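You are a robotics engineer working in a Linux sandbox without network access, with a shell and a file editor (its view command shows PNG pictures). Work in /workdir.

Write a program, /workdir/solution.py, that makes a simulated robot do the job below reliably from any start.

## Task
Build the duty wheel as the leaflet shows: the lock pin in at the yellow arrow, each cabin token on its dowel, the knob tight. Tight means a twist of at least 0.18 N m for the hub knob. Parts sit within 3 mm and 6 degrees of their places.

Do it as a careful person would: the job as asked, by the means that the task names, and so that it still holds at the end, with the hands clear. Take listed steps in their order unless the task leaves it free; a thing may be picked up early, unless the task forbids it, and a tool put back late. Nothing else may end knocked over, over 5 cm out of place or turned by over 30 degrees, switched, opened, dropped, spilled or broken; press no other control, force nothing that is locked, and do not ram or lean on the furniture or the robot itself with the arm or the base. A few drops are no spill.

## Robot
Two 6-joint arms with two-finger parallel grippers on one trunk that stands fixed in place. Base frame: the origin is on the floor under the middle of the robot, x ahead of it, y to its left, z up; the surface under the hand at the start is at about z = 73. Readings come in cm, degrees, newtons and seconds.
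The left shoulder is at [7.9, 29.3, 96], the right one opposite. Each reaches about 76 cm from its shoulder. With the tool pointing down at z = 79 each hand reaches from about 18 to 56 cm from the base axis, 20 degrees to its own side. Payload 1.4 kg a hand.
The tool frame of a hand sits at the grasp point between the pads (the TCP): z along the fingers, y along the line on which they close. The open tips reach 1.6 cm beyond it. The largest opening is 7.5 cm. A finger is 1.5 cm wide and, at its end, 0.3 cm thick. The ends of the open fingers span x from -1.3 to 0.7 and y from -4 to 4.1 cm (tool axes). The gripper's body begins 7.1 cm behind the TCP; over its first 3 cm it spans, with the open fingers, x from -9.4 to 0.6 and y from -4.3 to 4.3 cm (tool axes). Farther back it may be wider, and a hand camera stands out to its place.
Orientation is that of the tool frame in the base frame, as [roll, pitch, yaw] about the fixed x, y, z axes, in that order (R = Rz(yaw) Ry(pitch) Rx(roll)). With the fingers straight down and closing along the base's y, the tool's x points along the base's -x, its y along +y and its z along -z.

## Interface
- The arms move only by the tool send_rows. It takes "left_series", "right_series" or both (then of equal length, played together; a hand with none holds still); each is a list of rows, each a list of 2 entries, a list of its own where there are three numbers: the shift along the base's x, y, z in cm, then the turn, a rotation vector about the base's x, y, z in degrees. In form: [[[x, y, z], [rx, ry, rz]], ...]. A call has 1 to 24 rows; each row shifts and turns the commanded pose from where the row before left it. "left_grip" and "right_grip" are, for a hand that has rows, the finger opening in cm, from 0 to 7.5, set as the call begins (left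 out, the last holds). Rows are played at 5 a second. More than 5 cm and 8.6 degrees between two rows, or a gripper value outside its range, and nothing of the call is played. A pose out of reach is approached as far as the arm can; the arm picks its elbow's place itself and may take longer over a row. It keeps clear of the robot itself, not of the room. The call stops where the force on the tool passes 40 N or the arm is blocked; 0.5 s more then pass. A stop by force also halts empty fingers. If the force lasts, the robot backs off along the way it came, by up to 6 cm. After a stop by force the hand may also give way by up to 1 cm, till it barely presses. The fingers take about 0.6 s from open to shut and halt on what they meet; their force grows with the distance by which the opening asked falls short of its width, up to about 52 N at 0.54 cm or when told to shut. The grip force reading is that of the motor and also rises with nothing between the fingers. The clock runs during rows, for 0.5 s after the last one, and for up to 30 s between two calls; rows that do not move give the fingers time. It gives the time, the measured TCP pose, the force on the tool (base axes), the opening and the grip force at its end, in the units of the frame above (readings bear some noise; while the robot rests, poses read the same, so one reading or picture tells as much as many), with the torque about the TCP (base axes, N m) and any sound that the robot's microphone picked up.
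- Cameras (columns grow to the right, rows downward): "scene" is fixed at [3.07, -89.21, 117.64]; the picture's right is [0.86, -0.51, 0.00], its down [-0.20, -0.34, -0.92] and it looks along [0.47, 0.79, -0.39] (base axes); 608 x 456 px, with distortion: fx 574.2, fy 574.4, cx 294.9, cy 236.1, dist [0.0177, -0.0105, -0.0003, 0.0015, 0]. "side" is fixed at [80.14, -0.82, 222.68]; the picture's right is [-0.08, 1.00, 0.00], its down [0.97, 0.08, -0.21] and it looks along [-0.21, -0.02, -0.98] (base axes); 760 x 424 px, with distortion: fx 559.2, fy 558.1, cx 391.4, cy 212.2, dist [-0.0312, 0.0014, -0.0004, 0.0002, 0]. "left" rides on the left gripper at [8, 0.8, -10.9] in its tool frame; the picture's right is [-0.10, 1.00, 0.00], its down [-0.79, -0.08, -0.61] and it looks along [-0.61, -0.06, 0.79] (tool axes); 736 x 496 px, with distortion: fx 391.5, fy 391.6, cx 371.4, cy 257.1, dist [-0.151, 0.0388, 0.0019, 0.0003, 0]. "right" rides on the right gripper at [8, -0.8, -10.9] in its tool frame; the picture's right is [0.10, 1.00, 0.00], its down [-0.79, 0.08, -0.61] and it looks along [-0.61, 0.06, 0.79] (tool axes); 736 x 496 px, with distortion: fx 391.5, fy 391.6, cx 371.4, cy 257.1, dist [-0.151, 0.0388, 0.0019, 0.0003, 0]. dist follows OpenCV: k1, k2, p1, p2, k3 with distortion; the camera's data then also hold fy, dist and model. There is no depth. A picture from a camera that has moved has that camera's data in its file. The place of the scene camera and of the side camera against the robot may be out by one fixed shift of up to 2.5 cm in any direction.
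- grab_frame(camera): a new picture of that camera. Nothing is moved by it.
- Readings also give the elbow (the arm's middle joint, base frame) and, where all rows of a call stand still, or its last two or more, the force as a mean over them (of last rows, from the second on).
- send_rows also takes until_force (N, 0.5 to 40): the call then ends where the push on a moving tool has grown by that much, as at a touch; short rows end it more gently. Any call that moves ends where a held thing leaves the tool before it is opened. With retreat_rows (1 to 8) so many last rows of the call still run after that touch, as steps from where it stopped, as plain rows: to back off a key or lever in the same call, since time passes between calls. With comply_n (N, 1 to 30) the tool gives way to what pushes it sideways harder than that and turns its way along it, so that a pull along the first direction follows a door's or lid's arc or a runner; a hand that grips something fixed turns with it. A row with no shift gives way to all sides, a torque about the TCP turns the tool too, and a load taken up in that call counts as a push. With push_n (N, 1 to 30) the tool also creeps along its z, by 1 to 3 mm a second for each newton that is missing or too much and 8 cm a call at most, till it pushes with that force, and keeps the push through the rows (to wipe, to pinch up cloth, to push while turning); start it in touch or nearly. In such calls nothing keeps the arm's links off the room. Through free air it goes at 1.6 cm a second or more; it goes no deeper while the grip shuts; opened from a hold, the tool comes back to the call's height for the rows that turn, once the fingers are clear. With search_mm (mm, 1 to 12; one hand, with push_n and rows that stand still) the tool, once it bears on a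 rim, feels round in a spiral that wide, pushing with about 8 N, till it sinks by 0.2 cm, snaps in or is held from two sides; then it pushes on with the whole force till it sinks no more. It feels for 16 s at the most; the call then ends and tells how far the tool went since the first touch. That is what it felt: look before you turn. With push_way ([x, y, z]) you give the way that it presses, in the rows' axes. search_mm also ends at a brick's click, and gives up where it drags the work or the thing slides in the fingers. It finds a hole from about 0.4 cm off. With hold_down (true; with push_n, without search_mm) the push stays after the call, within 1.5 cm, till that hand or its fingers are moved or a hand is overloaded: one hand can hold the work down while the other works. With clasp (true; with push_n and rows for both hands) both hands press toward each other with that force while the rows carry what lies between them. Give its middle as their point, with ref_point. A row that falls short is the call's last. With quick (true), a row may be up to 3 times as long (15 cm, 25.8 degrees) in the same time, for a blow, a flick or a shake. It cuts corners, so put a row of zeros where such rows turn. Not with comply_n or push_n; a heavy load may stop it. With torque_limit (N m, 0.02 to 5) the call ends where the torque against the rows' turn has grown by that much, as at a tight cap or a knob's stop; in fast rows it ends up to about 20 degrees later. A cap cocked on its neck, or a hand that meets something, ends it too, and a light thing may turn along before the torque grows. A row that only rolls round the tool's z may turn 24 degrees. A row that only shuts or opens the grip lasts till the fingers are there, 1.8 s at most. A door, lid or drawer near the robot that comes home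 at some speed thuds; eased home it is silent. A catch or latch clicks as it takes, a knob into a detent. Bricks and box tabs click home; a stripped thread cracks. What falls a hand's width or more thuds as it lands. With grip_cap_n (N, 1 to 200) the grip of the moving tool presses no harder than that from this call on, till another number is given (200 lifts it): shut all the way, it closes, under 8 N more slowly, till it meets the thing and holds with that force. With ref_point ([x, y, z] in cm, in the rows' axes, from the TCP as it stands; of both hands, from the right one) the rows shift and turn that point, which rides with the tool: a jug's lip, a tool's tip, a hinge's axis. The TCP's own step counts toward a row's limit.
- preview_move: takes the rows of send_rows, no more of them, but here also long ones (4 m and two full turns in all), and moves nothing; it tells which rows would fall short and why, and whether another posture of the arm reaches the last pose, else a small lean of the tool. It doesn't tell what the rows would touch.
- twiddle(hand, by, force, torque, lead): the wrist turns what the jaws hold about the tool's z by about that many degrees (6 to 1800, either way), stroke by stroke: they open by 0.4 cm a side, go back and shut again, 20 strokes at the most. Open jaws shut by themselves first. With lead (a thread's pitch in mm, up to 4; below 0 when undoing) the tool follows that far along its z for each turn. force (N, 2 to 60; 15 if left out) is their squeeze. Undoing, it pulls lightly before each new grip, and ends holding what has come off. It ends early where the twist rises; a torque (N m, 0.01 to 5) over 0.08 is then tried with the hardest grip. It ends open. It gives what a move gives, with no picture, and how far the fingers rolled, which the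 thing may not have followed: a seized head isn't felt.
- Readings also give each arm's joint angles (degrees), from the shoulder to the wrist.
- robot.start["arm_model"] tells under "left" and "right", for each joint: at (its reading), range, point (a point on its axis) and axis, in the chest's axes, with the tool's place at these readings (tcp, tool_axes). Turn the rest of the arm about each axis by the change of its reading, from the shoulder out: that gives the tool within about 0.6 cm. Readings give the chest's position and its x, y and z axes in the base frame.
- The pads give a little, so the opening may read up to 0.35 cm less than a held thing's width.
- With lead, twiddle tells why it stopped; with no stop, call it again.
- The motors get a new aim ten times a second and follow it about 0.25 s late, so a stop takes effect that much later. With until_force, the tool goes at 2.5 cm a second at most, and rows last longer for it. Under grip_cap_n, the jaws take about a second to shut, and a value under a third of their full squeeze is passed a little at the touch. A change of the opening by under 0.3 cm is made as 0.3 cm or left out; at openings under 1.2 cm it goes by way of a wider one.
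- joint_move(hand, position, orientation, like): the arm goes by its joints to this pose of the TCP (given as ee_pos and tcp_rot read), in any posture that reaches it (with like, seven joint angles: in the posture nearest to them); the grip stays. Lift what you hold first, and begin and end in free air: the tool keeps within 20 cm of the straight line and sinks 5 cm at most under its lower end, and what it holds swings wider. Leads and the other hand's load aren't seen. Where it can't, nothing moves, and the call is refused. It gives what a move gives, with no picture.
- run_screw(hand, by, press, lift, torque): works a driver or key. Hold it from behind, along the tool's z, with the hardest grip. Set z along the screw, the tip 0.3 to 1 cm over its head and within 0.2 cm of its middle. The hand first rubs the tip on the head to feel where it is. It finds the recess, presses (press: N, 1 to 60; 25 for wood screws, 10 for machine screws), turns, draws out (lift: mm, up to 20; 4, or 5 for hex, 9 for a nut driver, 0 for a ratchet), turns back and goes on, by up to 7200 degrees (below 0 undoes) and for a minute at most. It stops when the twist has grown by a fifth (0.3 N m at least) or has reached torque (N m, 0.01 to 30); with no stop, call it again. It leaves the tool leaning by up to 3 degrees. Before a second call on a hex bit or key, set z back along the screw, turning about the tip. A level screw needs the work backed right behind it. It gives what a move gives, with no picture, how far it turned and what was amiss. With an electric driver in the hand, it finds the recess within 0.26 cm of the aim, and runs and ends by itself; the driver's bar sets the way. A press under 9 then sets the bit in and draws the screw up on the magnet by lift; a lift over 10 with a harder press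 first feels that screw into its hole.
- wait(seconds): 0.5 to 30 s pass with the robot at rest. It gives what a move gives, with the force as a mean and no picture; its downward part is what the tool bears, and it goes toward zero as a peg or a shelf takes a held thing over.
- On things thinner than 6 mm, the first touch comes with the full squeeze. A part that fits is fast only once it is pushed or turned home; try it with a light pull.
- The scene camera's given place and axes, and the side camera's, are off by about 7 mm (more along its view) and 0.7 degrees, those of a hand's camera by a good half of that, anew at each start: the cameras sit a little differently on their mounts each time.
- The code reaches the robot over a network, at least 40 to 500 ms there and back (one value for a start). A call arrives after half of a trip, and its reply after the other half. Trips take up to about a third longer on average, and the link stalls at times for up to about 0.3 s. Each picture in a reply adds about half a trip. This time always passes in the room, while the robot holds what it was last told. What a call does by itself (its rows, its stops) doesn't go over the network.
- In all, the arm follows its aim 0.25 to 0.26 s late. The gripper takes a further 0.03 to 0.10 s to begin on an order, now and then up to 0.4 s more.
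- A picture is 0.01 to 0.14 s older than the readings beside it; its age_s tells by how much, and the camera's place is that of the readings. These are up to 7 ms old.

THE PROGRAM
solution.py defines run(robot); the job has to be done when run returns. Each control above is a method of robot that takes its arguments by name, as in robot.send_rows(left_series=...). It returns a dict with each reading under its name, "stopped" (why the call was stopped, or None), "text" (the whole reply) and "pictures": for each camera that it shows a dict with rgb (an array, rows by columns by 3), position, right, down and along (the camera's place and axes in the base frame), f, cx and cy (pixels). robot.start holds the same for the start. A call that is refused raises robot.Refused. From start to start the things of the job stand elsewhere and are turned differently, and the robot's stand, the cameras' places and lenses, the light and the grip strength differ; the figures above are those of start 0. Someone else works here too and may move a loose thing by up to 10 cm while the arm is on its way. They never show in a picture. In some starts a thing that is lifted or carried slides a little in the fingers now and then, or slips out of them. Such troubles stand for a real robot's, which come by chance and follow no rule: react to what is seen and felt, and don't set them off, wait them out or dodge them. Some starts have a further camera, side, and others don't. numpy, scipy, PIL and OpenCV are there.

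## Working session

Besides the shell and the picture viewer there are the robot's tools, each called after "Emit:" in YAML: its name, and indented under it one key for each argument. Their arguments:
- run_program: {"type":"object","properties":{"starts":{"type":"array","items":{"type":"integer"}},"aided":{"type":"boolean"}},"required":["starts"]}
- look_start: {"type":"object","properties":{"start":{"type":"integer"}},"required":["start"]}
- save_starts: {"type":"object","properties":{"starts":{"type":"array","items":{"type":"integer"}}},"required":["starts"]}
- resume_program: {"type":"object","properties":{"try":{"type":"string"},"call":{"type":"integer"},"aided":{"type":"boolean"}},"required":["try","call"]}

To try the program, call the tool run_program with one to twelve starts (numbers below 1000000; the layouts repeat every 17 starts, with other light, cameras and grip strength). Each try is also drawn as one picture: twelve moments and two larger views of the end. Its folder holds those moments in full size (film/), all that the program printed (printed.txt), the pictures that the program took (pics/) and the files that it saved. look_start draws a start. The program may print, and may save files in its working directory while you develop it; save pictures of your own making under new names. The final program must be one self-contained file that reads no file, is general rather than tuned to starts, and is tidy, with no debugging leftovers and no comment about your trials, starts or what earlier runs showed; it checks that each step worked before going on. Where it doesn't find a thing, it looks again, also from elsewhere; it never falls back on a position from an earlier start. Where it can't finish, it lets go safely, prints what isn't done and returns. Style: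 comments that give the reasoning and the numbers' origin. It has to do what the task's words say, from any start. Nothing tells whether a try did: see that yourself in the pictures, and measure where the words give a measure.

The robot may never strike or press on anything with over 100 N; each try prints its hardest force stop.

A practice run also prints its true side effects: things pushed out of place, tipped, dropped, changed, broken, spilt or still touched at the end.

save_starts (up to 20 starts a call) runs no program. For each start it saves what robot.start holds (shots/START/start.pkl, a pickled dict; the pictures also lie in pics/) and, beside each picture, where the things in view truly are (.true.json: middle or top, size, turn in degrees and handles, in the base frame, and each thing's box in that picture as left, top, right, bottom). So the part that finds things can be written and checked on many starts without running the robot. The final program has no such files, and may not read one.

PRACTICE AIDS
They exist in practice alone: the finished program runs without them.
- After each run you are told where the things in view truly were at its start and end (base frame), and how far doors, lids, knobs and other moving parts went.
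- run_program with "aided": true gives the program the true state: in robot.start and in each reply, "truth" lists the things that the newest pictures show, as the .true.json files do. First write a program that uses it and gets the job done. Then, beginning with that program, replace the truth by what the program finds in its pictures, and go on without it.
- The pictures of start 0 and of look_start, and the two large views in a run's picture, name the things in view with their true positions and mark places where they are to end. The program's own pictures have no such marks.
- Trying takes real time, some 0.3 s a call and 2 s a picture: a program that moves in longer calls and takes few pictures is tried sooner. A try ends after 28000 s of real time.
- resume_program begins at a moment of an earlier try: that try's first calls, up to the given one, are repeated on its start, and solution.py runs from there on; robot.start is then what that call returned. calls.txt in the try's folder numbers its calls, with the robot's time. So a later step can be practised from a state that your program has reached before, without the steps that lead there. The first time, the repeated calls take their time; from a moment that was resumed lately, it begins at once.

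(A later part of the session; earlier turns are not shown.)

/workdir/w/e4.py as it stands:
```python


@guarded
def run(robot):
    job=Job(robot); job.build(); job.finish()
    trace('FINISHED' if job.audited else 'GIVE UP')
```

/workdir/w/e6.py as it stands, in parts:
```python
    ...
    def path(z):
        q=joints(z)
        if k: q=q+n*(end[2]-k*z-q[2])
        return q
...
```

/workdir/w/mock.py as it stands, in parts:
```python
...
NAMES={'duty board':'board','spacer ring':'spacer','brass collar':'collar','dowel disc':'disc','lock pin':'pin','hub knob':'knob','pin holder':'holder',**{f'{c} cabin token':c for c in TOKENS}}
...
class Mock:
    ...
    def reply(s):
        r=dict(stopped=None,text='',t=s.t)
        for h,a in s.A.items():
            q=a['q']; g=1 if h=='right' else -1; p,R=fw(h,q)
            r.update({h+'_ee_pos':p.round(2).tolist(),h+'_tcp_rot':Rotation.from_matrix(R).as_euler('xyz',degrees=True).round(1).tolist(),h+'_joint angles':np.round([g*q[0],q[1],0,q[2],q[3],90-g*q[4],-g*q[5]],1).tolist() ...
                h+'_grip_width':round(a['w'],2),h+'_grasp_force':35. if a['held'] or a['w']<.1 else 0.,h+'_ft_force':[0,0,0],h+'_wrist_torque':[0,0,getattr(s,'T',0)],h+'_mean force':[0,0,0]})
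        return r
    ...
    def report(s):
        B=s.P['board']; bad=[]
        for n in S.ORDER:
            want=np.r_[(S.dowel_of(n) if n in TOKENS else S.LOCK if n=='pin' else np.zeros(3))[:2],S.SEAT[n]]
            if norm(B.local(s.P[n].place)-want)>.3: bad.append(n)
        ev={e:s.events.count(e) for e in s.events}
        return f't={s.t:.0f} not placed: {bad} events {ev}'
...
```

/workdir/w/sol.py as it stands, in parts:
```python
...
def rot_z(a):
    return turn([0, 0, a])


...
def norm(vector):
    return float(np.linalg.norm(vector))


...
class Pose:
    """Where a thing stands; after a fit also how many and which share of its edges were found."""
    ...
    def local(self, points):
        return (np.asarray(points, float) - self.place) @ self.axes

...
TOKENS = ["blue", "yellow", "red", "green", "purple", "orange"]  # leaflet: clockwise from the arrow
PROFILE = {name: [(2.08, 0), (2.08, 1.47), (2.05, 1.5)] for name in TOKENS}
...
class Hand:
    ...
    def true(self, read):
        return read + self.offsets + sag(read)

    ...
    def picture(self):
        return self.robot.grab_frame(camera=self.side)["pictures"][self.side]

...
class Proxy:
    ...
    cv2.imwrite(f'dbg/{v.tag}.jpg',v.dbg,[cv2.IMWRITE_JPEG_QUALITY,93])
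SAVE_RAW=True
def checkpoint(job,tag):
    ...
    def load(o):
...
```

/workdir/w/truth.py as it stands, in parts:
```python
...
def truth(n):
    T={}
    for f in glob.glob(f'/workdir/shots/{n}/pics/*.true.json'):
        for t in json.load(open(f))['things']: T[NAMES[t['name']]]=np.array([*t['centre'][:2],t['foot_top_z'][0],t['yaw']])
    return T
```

View /workdir/w/a.png

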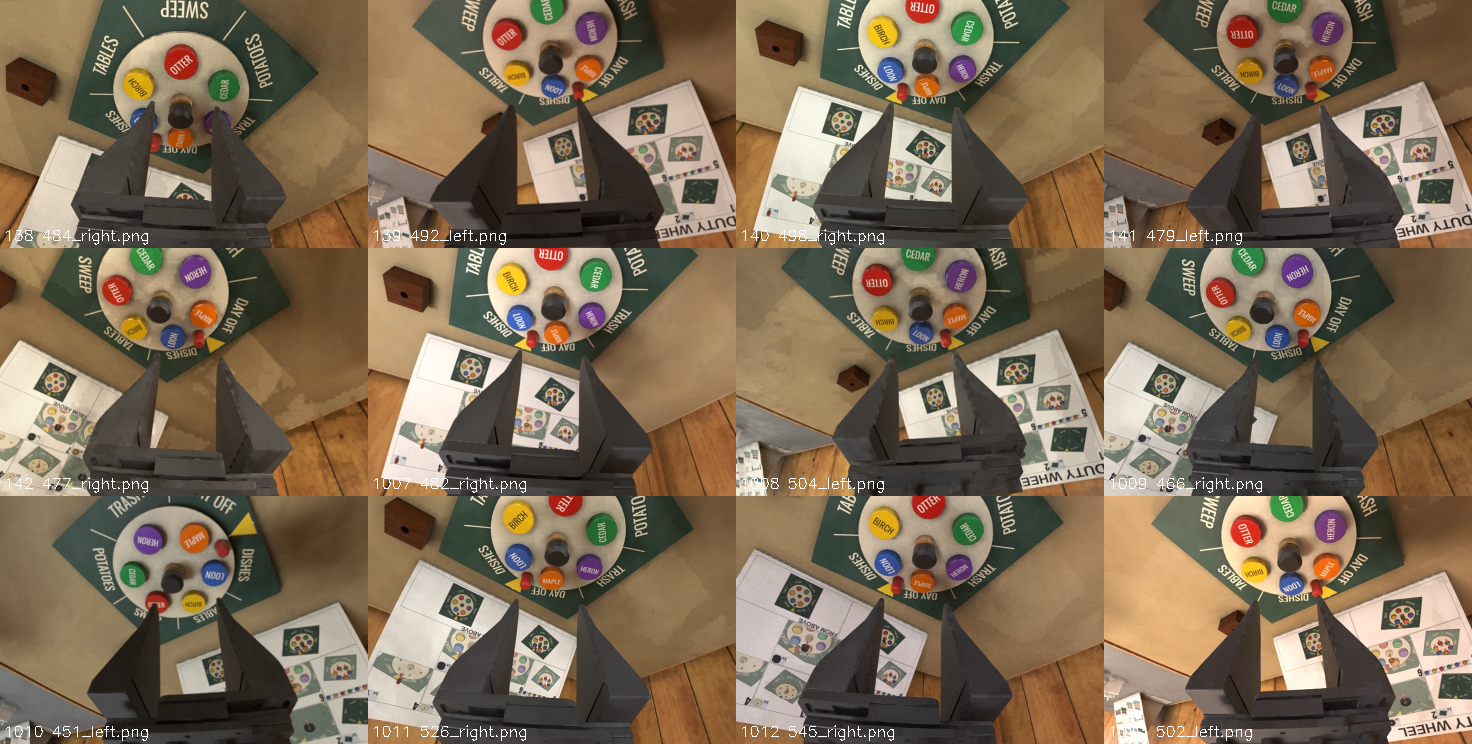

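```bash
cd /workdir; cat w/mock.py; ls shots | tr '\n' ' '
```

```text
"""Crude stand-in for the robot, only for catching logic errors offline."""
import sys,os,runpy,pickle,json,glob,time
import numpy as np, cv2
sys.path.insert(0,'/workdir/w')
import sol as S
from sol import Pose,forward,inverse,turn,turn_of,rot_z,lathe,PROFILE,TOKENS,UP,Rotation,norm,wrap
NAMES={'duty board':'board','spacer ring':'spacer','brass collar':'collar','dowel disc':'disc','lock pin':'pin','hub knob':'knob','pin holder':'holder',**{f'{c} cabin token':c for c in TOKENS}}
RGB=dict(blue=(35,55,100),yellow=(170,130,15),red=(130,28,18),green=(35,90,38),purple=(75,40,85),orange=(170,75,12),spacer=(38,30,22),knob=(36,30,24),collar=(90,52,8),pin=(140,32,24))
def fw(h,q): p=forward(S.SHOULDER[h],q); return p.place,p.axes
class Refused(Exception): pass
class Mock:
    Refused=Refused
    def __init__(s,n,trouble=0):
        s.rng=np.random.default_rng(n); s.st=pickle.load(open(f'/workdir/shots/{n%17}/start.pkl','rb')); s.P={}; s.t=0; s.trouble=trouble; s.events=[]
        for f in glob.glob(f'/workdir/shots/{n%17}/pics/*.true.json'):
            for t in json.load(open(f))['things']: s.P[NAMES[t['name']]]=Pose([*t['centre'][:2],t['foot_top_z'][0]],rot_z(t['yaw']))
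        s.P['board'].place[2]=74.4; s.first={k:Pose(v.place,v.axes) for k,v in s.P.items()}; s.A={}; s.turns=0
        class R: start=s.st
        for h in('left','right'):
            q=S.Hand(R,h).read; s.A[h]=dict(q=q,cmd=fw(h,q),off=s.rng.normal(0,1,6)*[.5,.5,.5,2,2,2],w=7.5,held=None,lens=S.lens_mount(h).place+s.rng.normal(0,.3,3))
        s.start={**s.reply(),'pictures':{c:s.picture(c) for c in('scene','left','right')}}
    def tool(s,h,q=None):
        q=s.A[h]['q'] if q is None else q; a=s.A[h]
        if 'sh' not in a: a['sh']=S.true_shoulder(h,a['off'])
        return forward(a['sh'],q+a['off']+S.sag(q))
    def reply(s):
        r=dict(stopped=None,text='',t=s.t)
        for h,a in s.A.items():
            q=a['q']; g=1 if h=='right' else -1; p,R=fw(h,q)
            r.update({h+'_ee_pos':p.round(2).tolist(),h+'_tcp_rot':Rotation.from_matrix(R).as_euler('xyz',degrees=True).round(1).tolist(),h+'_joint angles':np.round([g*q[0],q[1],0,q[2],q[3],90-g*q[4],-g*q[5]],1).tolist(),
                h+'_grip_width':round(a['w'],2),h+'_grasp_force':35. if a['held'] or a['w']<.1 else 0.,h+'_ft_force':[0,0,0],h+'_wrist_torque':[0,0,getattr(s,'T',0)],h+'_mean force':[0,0,0]})
        return r
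    def on(s,n): return norm(s.P[n].place[:2]-s.P['board'].place[:2])<.3 and s.P[n].place[2]<79.4
    def support(s,n,p):
        B=s.P['board']; D=s.P['disc']; d=norm(p[:2]-B.place[:2]); top=74.4+.9*(n!='spacer' and s.on('spacer'))
        if n in TOKENS or n=='pin':
            if norm(p[:2]-D.place[:2])<10:
                for peg in ([D.at(S.dowel_of(k)) for k in TOKENS] if n!='pin' else [D.at(S.LOCK)]):
                    e=norm(p[:2]-peg[:2]); inside=s.P[n].place[2]<D.place[2]+(1.6 if n!='pin' else .7)
                    if e<.17 or (inside and e<.9):
                        if n!='pin': return D.place[2]+.8,peg
                        return (73.5 if norm(p[:2]-B.at(S.LOCK)[:2])<.3 else 74.4),peg
                    if e<2.3 and n!='pin': return D.place[2]+1.68,None
                return D.place[2]+.8,None
        elif d<.16 or (s.P[n].place[2]<79.35 and d<.9):
            z=dict(spacer=74.4,disc=top,collar=77.7,knob=max(79.2-.125*s.turns/360,78.5))[n]; return z,B.place
        elif d<PROFILE[n][0][0]+.3: return 79.45,None
        return (74.4 if np.abs(B.local(p)[:2]).max()<15 else 73.),None
    def gap(s,h,q):
        a=s.A[h]; T=s.tool(h,q); g=T.at(S.FINGER[3]*[1,0,1])[2]-73
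        if a['held']:
            n,H=a['held']; p=T.at(H.place); g=min(g,p[2]-s.support(n,p)[0])
        return g
    def step(s,h):
        a=s.A[h]; qc=inverse(S.SHOULDER[h],*a['cmd'])
        if qc is None: s.events.append('out of reach'); return
        e=qc-a['q']; d=np.where(e>0,S.FRICTION[1],S.FRICTION[-1])*s.rng.normal(1,.04,6)
        m=np.sign(e)*np.maximum(np.abs(e)-d,0); q=a['q']+m*np.where(np.abs(m)>1,.9,.6); g0=s.gap(h,a['q'])
        for _ in range(3):
            g=s.gap(h,q)
            if g>=min(g0,0)-1e-3 or g<-3: break
            tp=lambda q: s.tool(h,q)*Pose(S.TIP); J=np.transpose([S.change(tp(q),tp(q+e))*100 for e in np.eye(6)/100]); q=q+np.linalg.solve(J+1e-6*np.eye(6),[0,0,min(g0,0)-g,0,0,0])
        a['q']=q
        if a['w']<.1 and not a['held']:
            tip=s.tool(h).at(S.TIP); old=a.get('tip',tip); a['tip']=tip
            for n in TOKENS+['spacer','collar','knob']:
                if norm(old[:2]-s.P[n].place[:2])<PROFILE[n][0][0] and tip[2]<s.P[n].place[2]+S.HEIGHT[n]: s.P[n].place[:2]+=(tip-old)[:2]
        if a['held']:
            n,H=a['held']; new=s.tool(h)*H
            if n=='knob' and s.on('knob'):
                dy=wrap(s.P[n].yaw-new.yaw)
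                if s.turns+dy>2000 and dy>0: s.events.append('knob tight'); s.T=.45; a['held']=(n,s.tool(h).inverse()*Pose(new.place,s.P[n].axes)); return
                s.turns+=dy
                if s.turns>60: new.place[:2]=s.P['board'].place[:2]
            s.P[n]=new
            if s.trouble and new.place[2]>77 and not s.on(n) and s.rng.random()<.002*s.trouble:
                if s.rng.random()<.4: s.events.append('drop '+n); s.drop(h); a['w']=0
                else: s.events.append('slip '+n); H.place+=s.rng.normal(0,.25,3)*[1,0,1]
    def drop(s,h):
        n,_=s.A[h]['held']; s.A[h]['held']=None; p=s.P[n].place.copy(); z,peg=s.support(n,p)
        if peg is not None: p[:2]=peg[:2]
        s.P[n]=Pose([*p[:2],z],rot_z(s.P[n].yaw))
    def grip(s,h,w):
        a=s.A[h]; T=s.tool(h)
        if a['held']:
            if w>a['w']+.1: s.drop(h); a['w']=w
            return
        for n,P in s.P.items():
            if n in('board','holder'): continue
            W=S.Grasp.SIZES[n][0]; lo,hi={'disc':(.8,2.4),'pin':(2.6,5.5)}.get(n,(0,PROFILE[n][-1][1])); tip=T.at(S.TIP); c=T.local([*P.place[:2],tip[2]])
            if w<W<a['w']+.1 and abs(c[0])<1 and abs(c[2]-1.6)<1 and abs(c[1])<(a['w']-W)/2+.15 and lo-.1<tip[2]-P.place[2]<hi+.2:
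                H=T.inverse()*P; H.place[1]-=c[1]; a['held']=(n,H); a['w']=W-.1; s.P[n]=T*H; return
        a['w']=w
    def worker(s):
        mb=float(os.environ.get('MB',0))
        if not mb or s.t<mb or 'board moved' in s.events: return
        B=s.P['board']
        if any(norm(s.tool(h).place-B.place)<14 for h in s.A): return
        s.events.append('board moved'); d=rot_z(s.rng.uniform(0,360))@[s.rng.uniform(2,5),0,0]
        M=Pose(B.place+d,rot_z(s.rng.uniform(-10,10))@B.axes)*B.inverse(); held=[a['held'][0] for a in s.A.values() if a['held']]
        for n,P in list(s.P.items()):
            if n=='board' or n not in held and np.abs(B.local(P.place)[:2]).max()<15: s.P[n]=M*P
        print('board moved at',s.t,d)
    def send_rows(s,**k):
        s.worker()
        for h in s.A:
            rows=k.get(h+'_series')
            if rows is None: continue
            if not 1<=len(rows)<=24 or any(norm(r[0])>5 or norm(r[1])>8.6 for r in rows): raise Refused('rows')
            if h+'_grip' in k: s.grip(h,k[h+'_grip'])
            a=s.A[h]
            for d,w in rows: a['cmd']=(a['cmd'][0]+d,turn(w)@a['cmd'][1]); s.step(h)
            s.step(h); s.step(h); s.step(h); n=len(rows)
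        s.t+=n/5+.8
        return s.reply()
    def joint_move(s,hand,position,orientation,like=None):
        s.A[hand]['cmd']=(np.array(position),Rotation.from_euler('xyz',orientation,degrees=True).as_matrix()); s.step(hand); return s.reply()
    def wait(s,seconds): s.t+=seconds; return s.reply()
    def grab_frame(s,camera): s.t+=.4; return dict(pictures={camera:s.picture(camera)},t=s.t)
    def picture(s,c):
        pic=dict(s.st['pictures'][c]); h,w=pic['rgb'].shape[:2]
        if c=='scene': v=S.View(pic,Pose(pic['position'],np.c_[pic['right'],pic['down'],pic['along']]))
        else: T=s.tool(c); v=S.View(pic,Pose(T.at(s.A[c]['lens']),T.axes@S.lens_mount(c).axes))
        im=np.zeros((h*2,w*2,3),np.uint8); im[:]=(125,100,65)
        def poly(X,col,hull=True,dense=1):
            X=np.array(X,float)
            if dense>1: X=np.vstack([np.linspace(a,b,dense,endpoint=False) for a,b in zip(X,np.roll(X,-1,0))])
            z=(X-v.place)@v.axes[:,2]; X=X[z>.8]
            if len(X)<3: return
            p=np.int32((v.project(X)*2+.5)*16)
            cv2.fillPoly(im,[cv2.convexHull(p) if hull else p],col,cv2.LINE_8,4)
        B=s.P['board']; F=s.first['board'].place; sq=np.array([[15,15,0],[-15,15,0],[-15,-15,0],[15,-15,0.]]); x=F[0]+21
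        poly([[x,F[1]-21,73],[x,F[1]+21,73],[x+14,F[1]+21,99],[x+14,F[1]-21,99]],(190,185,175),False,20)
        for a,b in zip(sq,np.roll(sq,-1,0)): poly(B.at([a,b,b-[0,0,1.4],a-[0,0,1.4]]),(25,38,30),False,30)
        poly(B.at(sq),(45,65,52),False,30); poly(B.at([[0,10.42,0],[1.8,14.38,0],[-1.8,14.38,0]]),(190,145,25))
        for k in range(6):
            Q=rot_z(60*k); poly(B.at(S.circle(.6,0,16,(Q@S.LOCK)[:2])[0]),(18,22,18))
            if k: poly(B.at(np.array([[.08,10.26,0],[.08,14.6,0],[-.08,14.6,0],[-.08,10.26,0]])@Q.T),(190,180,150))
        items=[]
        def add(X,col,extra=(),bias=0): items.append((norm(X.mean(0)-v.place)+bias,X,col,extra))
        D=s.P['disc']
        if s.on('spacer') and s.P['spacer'].place[2]<74.7: poly(s.P['spacer'].at(lathe(PROFILE['spacer'])),RGB['spacer'])
        top=max([0]+[s.P[n].place[2]+dz-74.4 for n,dz in(('spacer',.9),('disc',2.4),('collar',.8),('knob',2.2)) if s.on(n)])
        def disc():
            for a in range(0,360,5): poly(D.at([rot_z(a+d)@[10,0,z] for d in(0,5) for z in(0,.8)]),(95,85,68))
            poly(D.at(S.circle(10,.8,180)[0]),(205,180,140),False); poly(D.at(S.circle(1.04,.8,24,S.LOCK[:2])[0]),(160,40,30)); poly(D.at(S.circle(.6,.8,24,S.LOCK[:2])[0]),(50,45,35))
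            for n in TOKENS: poly(D.at(lathe(S.DOWEL,S.dowel_of(n)[:2])),(160,115,70))
            add(D.at(lathe(S.HUB)),(170,120,72),[(D.at(S.circle(.54,2.4,20)[0]),(40,28,15))],1)
        if D.place[2]<78: disc()
        if top<5. and D.place[2]<78: add(B.at(lathe([(.45,top),(.4,5.05)])),(70,80,65),bias=-1)
        for n,P in s.P.items():
            if n=='holder': add(P.at([[x,y,z] for x in(-3,3) for y in(-2.5,2.5) for z in(0,3.2)]),(62,32,16),bias=3)
            elif n in RGB and not(n=='spacer' and s.on(n) and P.place[2]<74.7):
                add(P.at(lathe(PROFILE[n])),RGB[n],[(P.at(S.circle(.54,PROFILE[n][-1][1],20)[0]),(20,16,10))] if n in('spacer','collar') else ())
                if n=='pin' and P.place[2]+2.5>(D.place[2]+.8 if norm(P.place[:2]-D.place[:2])<10 else 0): add(P.at(lathe([(.45,max(0,D.place[2]+.8-P.place[2]) if norm(P.place[:2]-D.place[:2])<10 else 0),(.45,2.6)])),(85,72,50),bias=3)
        if D.place[2]>=78:
            for _,X,col,ex in sorted(items,key=lambda i:-i[0]): poly(X,col)
            items.clear(); disc()
        for _,X,col,ex in sorted(items,key=lambda i:-i[0]):
            poly(X,col)
            for e in ex: poly(*e)
        if c!='scene':
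            C=np.vstack([S.FINGER[::-1],[[.4,2.6,-4.8],[.4,2.7,-6.5],[.4,-.1,-6.5],[-8,0,-6.5]]])
            for g in(1,-1):
                for idx in([1,2,3,4],[0,1,4,5,8],[0,5,6,7,8,9]): poly(T.at((C+[0,s.A[c]['w']/2,0])*[1,g,1])[idx],(40,38,38))
            im[2*int(v.project(T.at([.4,0,-5.6]))[1]):]=(40,38,38)
        pic['rgb']=np.uint8((cv2.resize(im,(w,h),interpolation=cv2.INTER_AREA)+s.rng.normal(0,1.5,(h,w,3))).clip(0,255)); return pic
    def report(s):
        B=s.P['board']; bad=[]
        for n in S.ORDER:
            want=np.r_[(S.dowel_of(n) if n in TOKENS else S.LOCK if n=='pin' else np.zeros(3))[:2],S.SEAT[n]]
            if norm(B.local(s.P[n].place)-want)>.3: bad.append(n)
        ev={e:s.events.count(e) for e in s.events}
        return f't={s.t:.0f} not placed: {bad} events {ev}'
if __name__=='__main__':
    tr=int(os.environ.get('TR',0))
    for n in map(int,sys.argv[1:]):
        os.makedirs(f'/tmp/mock/{n}',exist_ok=True); os.chdir(f'/tmp/mock/{n}'); os.system('rm -rf dbg'); m=Mock(n,tr); t=time.time()
        runpy.run_path('/workdir/solution.py')['run'](m); print(n,m.report(),f'real {time.time()-t:.0f}s',flush=True)
0 1 10 11 12 13 14 15 16 2 3 34 35 36 39 4 42 44 45 46 47 48 49 5 50 6 7 8 9 
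```

```bash
cd /workdir; python - <<'E'
import sys,glob,json; sys.path.insert(0,'w')
import numpy as np
from mock import NAMES
L=[]
for n in range(17):
    P={}
    for f in glob.glob(f'shots/{n}/pics/*.true.json'):
        for t in json.load(open(f))['things']: P[NAMES[t['name']]]=np.r_[t['centre'][:2],t['yaw']]
    L.append(P); print(n,' '.join(f"{k[:3]} {v[0]:.0f},{v[1]:.0f}"+(f"/{v[2]:.0f}" if k=='board' else '') for k,v in sorted(P.items())))
E
```

```text
0 blu 42,24 boa 58,-8/-89 col 61,12 dis 49,-40 gre 33,10 hol 68,-28 kno 59,30 ora 42,15 pin 65,-40 pur 47,34 red 33,31 spa 76,38 yel 51,14
1 blu 22,31 boa 53,3/-91 col 32,27 dis 37,-34 gre 31,12 hol 62,-18 kno 57,49 ora 55,24 pin 55,-27 pur 65,41 red 43,41 spa 74,33 yel 47,25
2 blu 27,21 boa 52,-6/-90 col 65,16 dis 43,-40 gre 30,12 hol 62,-28 kno 62,37 ora 39,31 pin 62,-23 pur 52,37 red 25,31 spa 58,21 yel 49,17
3 blu 33,37 boa 53,4/-91 col 56,34 dis 41,-30 gre 30,27 hol 62,-18 kno 58,45 ora 46,36 pin 69,-14 pur 51,44 red 36,50 spa 28,16 yel 49,25
4 blu 25,11 boa 52,-11/-90 col 41,20 dis 35,-45 gre 33,4 hol 62,-33 kno 57,21 ora 56,9 pin 69,-30 pur 62,28 red 42,33 spa 62,10 yel 49,10
5 blu 42,43 boa 52,8/-90 col 56,36 dis 44,-27 gre 32,33 hol 62,-18 kno 63,52 ora 39,33 pin 68,-14 pur 56,46 red 26,45 spa 72,36 yel 51,28
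6 blu 25,17 boa 46,-5/-3 col 67,11 dis 38,-39 gre 33,17 kno 58,35 ora 57,20 pin 65,-17 pur 50,32 red 29,29 spa 40,17 yel 50,17
7 blu 39,38 boa 48,5/-1 col 40,27 dis 28,-30 gre 26,24 hol 62,-18 kno 56,45 ora 51,37 pin 57,-17 pur 49,49 red 38,47 spa 61,30 yel 47,26
8 blu 23,29 boa 51,-2/-91 col 69,25 dis 44,-38 gre 26,18 hol 62,-23 kno 59,33 ora 48,31 pin 71,-26 pur 40,42 red 29,36 spa 56,21 yel 47,20
9 blu 31,24 boa 52,-2/-88 col 67,19 dis 36,-35 gre 24,5 hol 56,-25 kno 65,27 ora 43,30 pin 60,-26 pur 56,40 red 21,39 spa 56,26 yel 46,22
10 blu 40,33 boa 52,4/-90 col 47,41 dis 41,-27 gre 27,18 hol 62,-18 kno 65,39 ora 56,34 pin 60,-30 pur 53,43 red 30,44 spa 30,30 yel 53,26
11 blu 43,23 boa 58,-6/-90 col 34,9 dis 52,-45 gre 36,16 hol 68,-28 kno 47,31 ora 58,20 pin 76,-15 pur 60,43 red 28,32 spa 33,2 yel 51,15
12 blu 33,20 boa 49,-0/-4 col 60,20 dis 42,-33 gre 36,31 hol 61,-26 kno 56,39 ora 51,31 pin 61,-26 pur 47,45 red 26,37 spa 63,28 yel 52,20
13 blu 32,17 boa 52,-5/-92 col 22,3 dis 49,-45 gre 39,18 hol 62,-28 kno 63,34 ora 51,26 pin 74,-34 pur 38,28 red 44,44 spa 59,24 yel 51,14
14 blu 38,27 boa 52,-6/-90 col 24,8 dis 48,-36 gre 32,14 hol 62,-28 kno 62,17 ora 46,24 pin 68,-24 pur 55,32 red 45,36 spa 65,30 yel 52,15
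15 blu 32,9 boa 51,-11/-94 col 42,17 dis 42,-43 gre 46,10 hol 62,-33 kno 57,22 ora 55,15 pin 70,-16 pur 53,38 red 36,25 spa 24,6 yel 63,12
16 blu 52,26 boa 38,-16/98 col 33,16 dis 45,-51 gre 33,10 hol 62,-33 kno 69,30 ora 41,11 pin 65,-21 pur 56,37 red 26,25 spa 64,0 yel 54,8
```

```bash
cd /workdir; cat > w/mock2.py <<'E'
"""The mock on made-up layouts: parts mixed from the known ones, jittered, board turned any way."""
import sys; sys.path.insert(0,'/workdir/w')
from mock import *
L=[]
for n in range(17):
    P={}
    for f in glob.glob(f'/workdir/shots/{n}/pics/*.true.json'):
        for t in json.load(open(f))['things']: P[NAMES[t['name']]]=np.r_[t['centre'][:2]]
    L.append(P)
R={**{k:v[0][0] for k,v in PROFILE.items()},'holder':4}
class M2(Mock):
    def __init__(s,n,tr):
        super().__init__(n,tr); g=np.random.default_rng(n+5000)
        while True:
            y0=g.uniform(-12,8); B=Pose([g.uniform(40,58.5),y0+g.normal(0,1.5),74.4],rot_z(g.choice([-90,0,90,180])+g.uniform(-10,10))); P={}
            for k in ['disc','holder','pin','spacer','collar','knob',*TOKENS]:
                for _ in range(200):
                    l=L[g.integers(16)]
                    if k not in l: continue
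                    p=np.r_[l[k]-[0,l['board'][1]-y0]+g.normal(0,2,2),73]; q=np.abs(B.local(p)[:2])-15
                    if norm(np.maximum(q,0))>R[k]+1.5 and p[0]-R[k]>18 and p[0]<76.5 and not(p[0]>B.place[0]+19 and abs(p[1]-B.place[1])<24) and all(norm(p-o.place)>R[k]+R[j]+2 for j,o in P.items()):
                        P[k]=Pose(p,rot_z(g.uniform(0,360))); break
                else: break
            else: break
        s.P={'board':B,**P}; s.first={k:Pose(v.place,v.axes) for k,v in s.P.items()}
        s.start={**s.reply(),'pictures':{c:s.picture(c) for c in('scene','left','right')}}
        print('LAYOUT',n,'board %.0f,%.0f/%.0f'%(*B.place[:2],B.yaw),' '.join('%s %.0f,%.0f'%(k[:3],*v.place[:2]) for k,v in P.items()),flush=True)
if __name__=='__main__':
    for n in map(int,sys.argv[1:]):
        os.makedirs(f'/tmp/mock/{n}',exist_ok=True); os.chdir(f'/tmp/mock/{n}'); os.system('rm -rf dbg'); m=M2(n,0); t=time.time()
        runpy.run_path(os.environ.get('SOL','/workdir/w/dev.py'))['run'](m); print('RESULT',n,m.report(),f'real {time.time()-t:.0f}s',flush=True)
E
cat w/sol.py w/e4.py | sed 's/^SAVE_RAW=True/SAVE_RAW=False/' > w/dev.py
export OMP_NUM_THREADS=1 OPENBLAS_NUM_THREADS=1
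(python w/mock2.py $(seq 200 219) > w/m2a.log 2>&1 &) ; python w/mock2.py $(seq 220 239) > w/m2b.log 2>&1; sleep 60; cat w/m2a.log w/m2b.log | grep -v "tightened\|is built" | cut -c1-200
```

```text
Still running in the background as job /tmp/bash_jobs.1000/f47886d17dac (pid 27427).
```

```bash
cd /workdir; cat w/m2a.log w/m2b.log | grep -v "tightened\|is built" | cut -c1-200
```

```text
LAYOUT 200 board 44,-8/-80 dis 40,-37 hol 62,-28 pin 63,-40 spa 72,24 col 41,17 kno 61,18 blu 21,28 yel 53,14 red 43,44 gre 33,20 pur 47,39 ora 43,26
RESULT 200 t=860 not placed: [] events {'knob tight': 23} real 73s
LAYOUT 201 board 48,-3/-91 dis 30,-39 hol 57,-27 pin 67,-18 spa 56,21 col 31,27 kno 63,40 blu 23,29 yel 50,17 red 38,38 gre 42,19 pur 38,31 ora 52,30
RESULT 201 t=838 not placed: [] events {'knob tight': 29} real 69s
LAYOUT 202 board 58,6/-99 dis 47,-35 hol 64,-17 pin 72,-20 spa 33,10 col 59,33 kno 59,43 blu 28,29 yel 54,26 red 28,35 gre 39,27 pur 38,39 ora 44,36
RESULT 202 t=877 not placed: [] events {'knob tight': 14} real 61s
LAYOUT 203 board 46,1/-172 dis 54,-35 hol 69,-25 pin 63,-19 spa 61,26 col 25,14 kno 57,37 blu 24,21 yel 55,23 red 25,42 gre 39,21 pur 45,45 ora 49,30
RESULT 203 t=856 not placed: [] events {'knob tight': 29} real 65s
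LAYOUT 204 board 46,4/180 dis 40,-35 hol 57,-17 pin 63,-23 spa 57,30 col 68,34 kno 57,39 blu 28,32 yel 53,25 red 44,46 gre 26,11 pur 51,48 ora 50,37
RESULT 204 t=847 not placed: [] events {'knob tight': 30} real 66s
LAYOUT 205 board 43,8/6 dis 42,-26 hol 62,-18 pin 62,-27 spa 62,32 col 76,36 kno 44,43 blu 27,38 yel 50,31 red 29,44 gre 28,29 pur 46,53 ora 57,38
RESULT 205 t=860 not placed: [] events {'knob tight': 27} real 71s
LAYOUT 206 board 47,4/176 dis 41,-26 hol 62,-18 pin 57,-24 spa 57,33 col 22,20 kno 65,39 blu 33,26 yel 48,28 red 36,46 gre 29,19 pur 49,45 ora 55,24
RESULT 206 t=810 not placed: [] events {'knob tight': 32} real 62s
LAYOUT 207 board 56,6/173 dis 42,-28 hol 61,-17 pin 68,-15 spa 58,26 col 27,19 kno 47,39 blu 38,36 yel 48,25 red 31,45 gre 29,24 pur 49,51 ora 52,34
RESULT 207 t=931 not placed: [] events {'knob tight': 18} real 66s
LAYOUT 208 board 58,5/-9 dis 54,-33 hol 61,-17 pin 71,-16 spa 24,25 col 45,38 kno 55,52 blu 30,33 yel 46,28 red 37,50 gre 33,15 pur 54,42 ora 57,32
RESULT 208 t=872 not placed: [] events {'knob tight': 20} real 64s
LAYOUT 209 board 45,3/84 dis 40,-28 hol 65,-22 pin 60,-33 spa 75,35 col 47,39 kno 63,45 blu 42,33 yel 51,25 red 28,38 gre 25,18 pur 52,39 ora 43,23
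RESULT 209 t=851 not placed: [] events {'knob tight': 31} real 67s
LAYOUT 210 board 53,-11/2 dis 37,-46 hol 63,-34 pin 64,-41 spa 64,15 col 34,2 kno 58,25 blu 26,18 yel 52,10 red 28,24 gre 32,10 pur 50,31 ora 42,16
RESULT 210 t=846 not placed: [] events {'knob tight': 18} real 65s
LAYOUT 211 board 52,-6/-5 dis 35,-38 hol 59,-29 pin 67,-26 spa 26,6 col 30,12 kno 60,38 blu 28,24 yel 48,16 red 39,41 gre 26,17 pur 39,29 ora 39,20
RESULT 211 t=826 not placed: [] events {'knob tight': 14} real 67s
LAYOUT 212 board 57,-5/-88 dis 41,-32 hol 63,-26 pin 71,-23 spa 61,22 col 42,25 kno 59,30 blu 44,35 yel 50,19 red 35,41 gre 39,30 pur 64,36 ora 52,27
RESULT 212 t=937 not placed: [] events {'knob tight': 15} real 76s
LAYOUT 213 board 58,-5/170 dis 49,-44 hol 64,-30 pin 71,-32 spa 65,17 col 42,12 kno 57,21 blu 44,22 yel 53,15 red 25,29 gre 27,8 pur 63,42 ora 46,29
RESULT 213 t=935 not placed: [] events {'knob tight': 5} real 84s
LAYOUT 214 board 47,-7/-88 dis 46,-42 hol 63,-29 pin 74,-35 spa 58,23 col 44,29 kno 62,14 blu 21,20 yel 47,19 red 34,33 gre 35,13 pur 61,30 ora 37,28
RESULT 214 t=839 not placed: [] events {'knob tight': 24} real 64s
LAYOUT 215 board 51,-6/92 dis 42,-33 hol 62,-28 pin 57,-37 spa 70,24 col 58,23 kno 64,19 blu 21,26 yel 52,17 red 42,39 gre 40,31 pur 61,42 ora 46,25
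RESULT 215 t=874 not placed: [] events {'knob tight': 30} real 74s
LAYOUT 216 board 58,-9/-86 dis 35,-44 hol 63,-32 pin 62,-45 spa 63,16 col 43,20 kno 59,24 blu 22,19 yel 46,14 red 38,30 gre 30,10 pur 62,30 ora 56,15
RESULT 216 t=941 not placed: [] events {'knob tight': 21} real 77s
LAYOUT 217 board 54,6/174 dis 41,-27 hol 59,-16 pin 65,-28 spa 58,33 col 35,18 kno 59,42 blu 42,37 yel 48,28 red 43,47 gre 26,24 pur 50,43 ora 51,34
LAYOUT 220 board 48,9/-83 dis 45,-26 hol 58,-16 pin 64,-10 spa 76,39 col 41,35 kno 56,47 blu 24,28 yel 42,28 red 26,41 gre 33,30 pur 39,49 ora 49,37
RESULT 220 t=864 not placed: [] events {'knob tight': 29} real 59s
LAYOUT 221 board 49,-10/97 dis 52,-48 hol 61,-35 pin 54,-35 spa 41,9 col 34,14 kno 63,34 blu 23,17 yel 56,15 red 26,27 gre 34,20 pur 47,33 ora 53,20
RESULT 221 t=812 not placed: [] events {'knob tight': 29} real 62s
LAYOUT 222 board 48,-4/85 dis 51,-43 hol 64,-27 pin 75,-31 spa 64,14 col 24,10 kno 63,39 blu 24,26 yel 47,22 red 46,32 gre 31,15 pur 57,37 ora 52,28
RESULT 222 t=831 not placed: [] events {'knob tight': 30} real 70s
LAYOUT 223 board 41,-1/89 dis 50,-41 hol 63,-25 pin 71,-27 spa 43,21 col 23,11 kno 58,39 blu 21,33 yel 52,24 red 40,36 gre 31,19 pur 43,45 ora 45,29
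RESULT 223 t=868 not placed: [] events {'knob tight': 26} real 71s
LAYOUT 224 board 44,-5/-172 dis 49,-42 hol 65,-38 pin 58,-29 spa 59,16 col 22,6 kno 57,36 blu 32,13 yel 50,16 red 42,30 gre 36,25 pur 53,44 ora 51,22
RESULT 224 t=824 not placed: [] events {'knob tight': 26} real 60s
LAYOUT 225 board 51,7/-5 dis 46,-28 hol 63,-15 pin 58,-20 spa 30,31 col 47,45 kno 61,44 blu 34,39 yel 51,27 red 38,50 gre 33,20 pur 54,41 ora 50,34
RESULT 225 t=834 not placed: [] events {'knob tight': 16} real 62s
LAYOUT 226 board 45,-5/-176 dis 36,-37 hol 61,-29 pin 72,-37 spa 55,23 col 47,29 kno 57,31 blu 38,27 yel 56,16 red 36,35 gre 33,19 pur 55,43 ora 61,21
RESULT 226 t=806 not placed: [] events {'knob tight': 33} real 60s
LAYOUT 227 board 58,-7/82 dis 36,-41 hol 54,-31 pin 62,-28 spa 58,17 col 31,5 kno 64,40 blu 27,16 yel 51,17 red 31,31 gre 37,11 pur 66,32 ora 51,25
RESULT 227 t=893 not placed: [] events {'knob tight': 2} real 82s
LAYOUT 228 board 43,5/-171 dis 38,-28 hol 59,-21 pin 61,-14 spa 71,31 col 41,25 kno 58,52 blu 43,34 yel 55,27 red 25,43 gre 36,33 pur 52,54 ora 50,38
RESULT 228 t=829 not placed: [] events {'knob tight': 26} real 71s
LAYOUT 229 board 48,-5/84 dis 31,-40 hol 62,-31 pin 75,-35 spa 56,15 col 47,35 kno 55,34 blu 42,26 yel 45,19 red 26,33 gre 29,4 pur 62,33 ora 53,25
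RESULT 229 t=832 not placed: [] events {'knob tight': 32} real 67s
LAYOUT 230 board 55,-2/4 dis 43,-37 hol 58,-25 pin 74,-30 spa 73,46 col 60,20 kno 66,41 blu 29,19 yel 54,21 red 44,36 gre 31,9 pur 57,37 ora 41,24
RESULT 230 t=889 not placed: [] events {'knob tight': 23} real 75s
LAYOUT 231 board 48,-3/-89 dis 41,-32 hol 60,-24 pin 65,-36 spa 25,13 col 40,28 kno 46,35 blu 32,20 yel 51,18 red 43,43 gre 34,31 pur 56,39 ora 55,33
RESULT 231 t=822 not placed: [] events {'knob tight': 36} real 64s
LAYOUT 232 board 53,-11/94 dis 39,-46 hol 71,-33 pin 52,-42 spa 53,13 col 47,26 kno 59,30 blu 25,16 yel 64,12 red 39,30 gre 31,8 pur 51,33 ora 37,15
RESULT 232 t=873 not placed: [] events {'knob tight': 38} real 79s
LAYOUT 233 board 54,-9/176 dis 38,-42 hol 60,-35 pin 72,-24 spa 66,29 col 34,18 kno 56,25 blu 24,14 yel 47,14 red 44,40 gre 32,10 pur 51,33 ora 57,17
RESULT 233 t=920 not placed: [] events {'knob tight': 18} real 85s
LAYOUT 234 board 54,-9/-94 dis 37,-41 hol 64,-32 pin 72,-14 spa 58,21 col 63,12 kno 56,31 blu 39,18 yel 50,14 red 23,34 gre 33,7 pur 64,29 ora 47,25
RESULT 234 t=859 not placed: [] events {'knob tight': 19} real 64s
LAYOUT 235 board 53,-8/-178 dis 41,-41 hol 60,-31 pin 72,-7 spa 56,22 col 71,21 kno 59,32 blu 32,27 yel 50,17 red 46,34 gre 32,19 pur 38,29 ora 45,25
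RESULT 235 t=900 not placed: [] events {'knob tight': 15} real 76s
LAYOUT 236 board 56,-1/-87 dis 45,-35 hol 68,-25 pin 57,-30 spa 24,13 col 38,19 kno 58,35 blu 25,25 yel 45,22 red 44,39 gre 33,21 pur 51,42 ora 44,30
RESULT 236 t=836 not placed: [] events {'knob tight': 4} real 68s
LAYOUT 237 board 43,3/99 dis 50,-40 hol 56,-22 pin 60,-29 spa 57,28 col 42,26 kno 55,39 blu 34,37 yel 49,24 red 40,40 gre 33,22 pur 53,57 ora 42,33
```

```bash
cd /workdir; while pgrep -f mock2.py >/dev/null; do sleep 5; done; cat w/m2a.log w/m2b.log | grep -c "not placed: \[\]"; cat w/m2a.log w/m2b.log | grep -c RESULT; grep -h "Trouble\|Not done\|CRASH" w/m2a.log w/m2b.log; cmp solution.py w/tidy_052.py && echo same
```

```text
40
40
same
```

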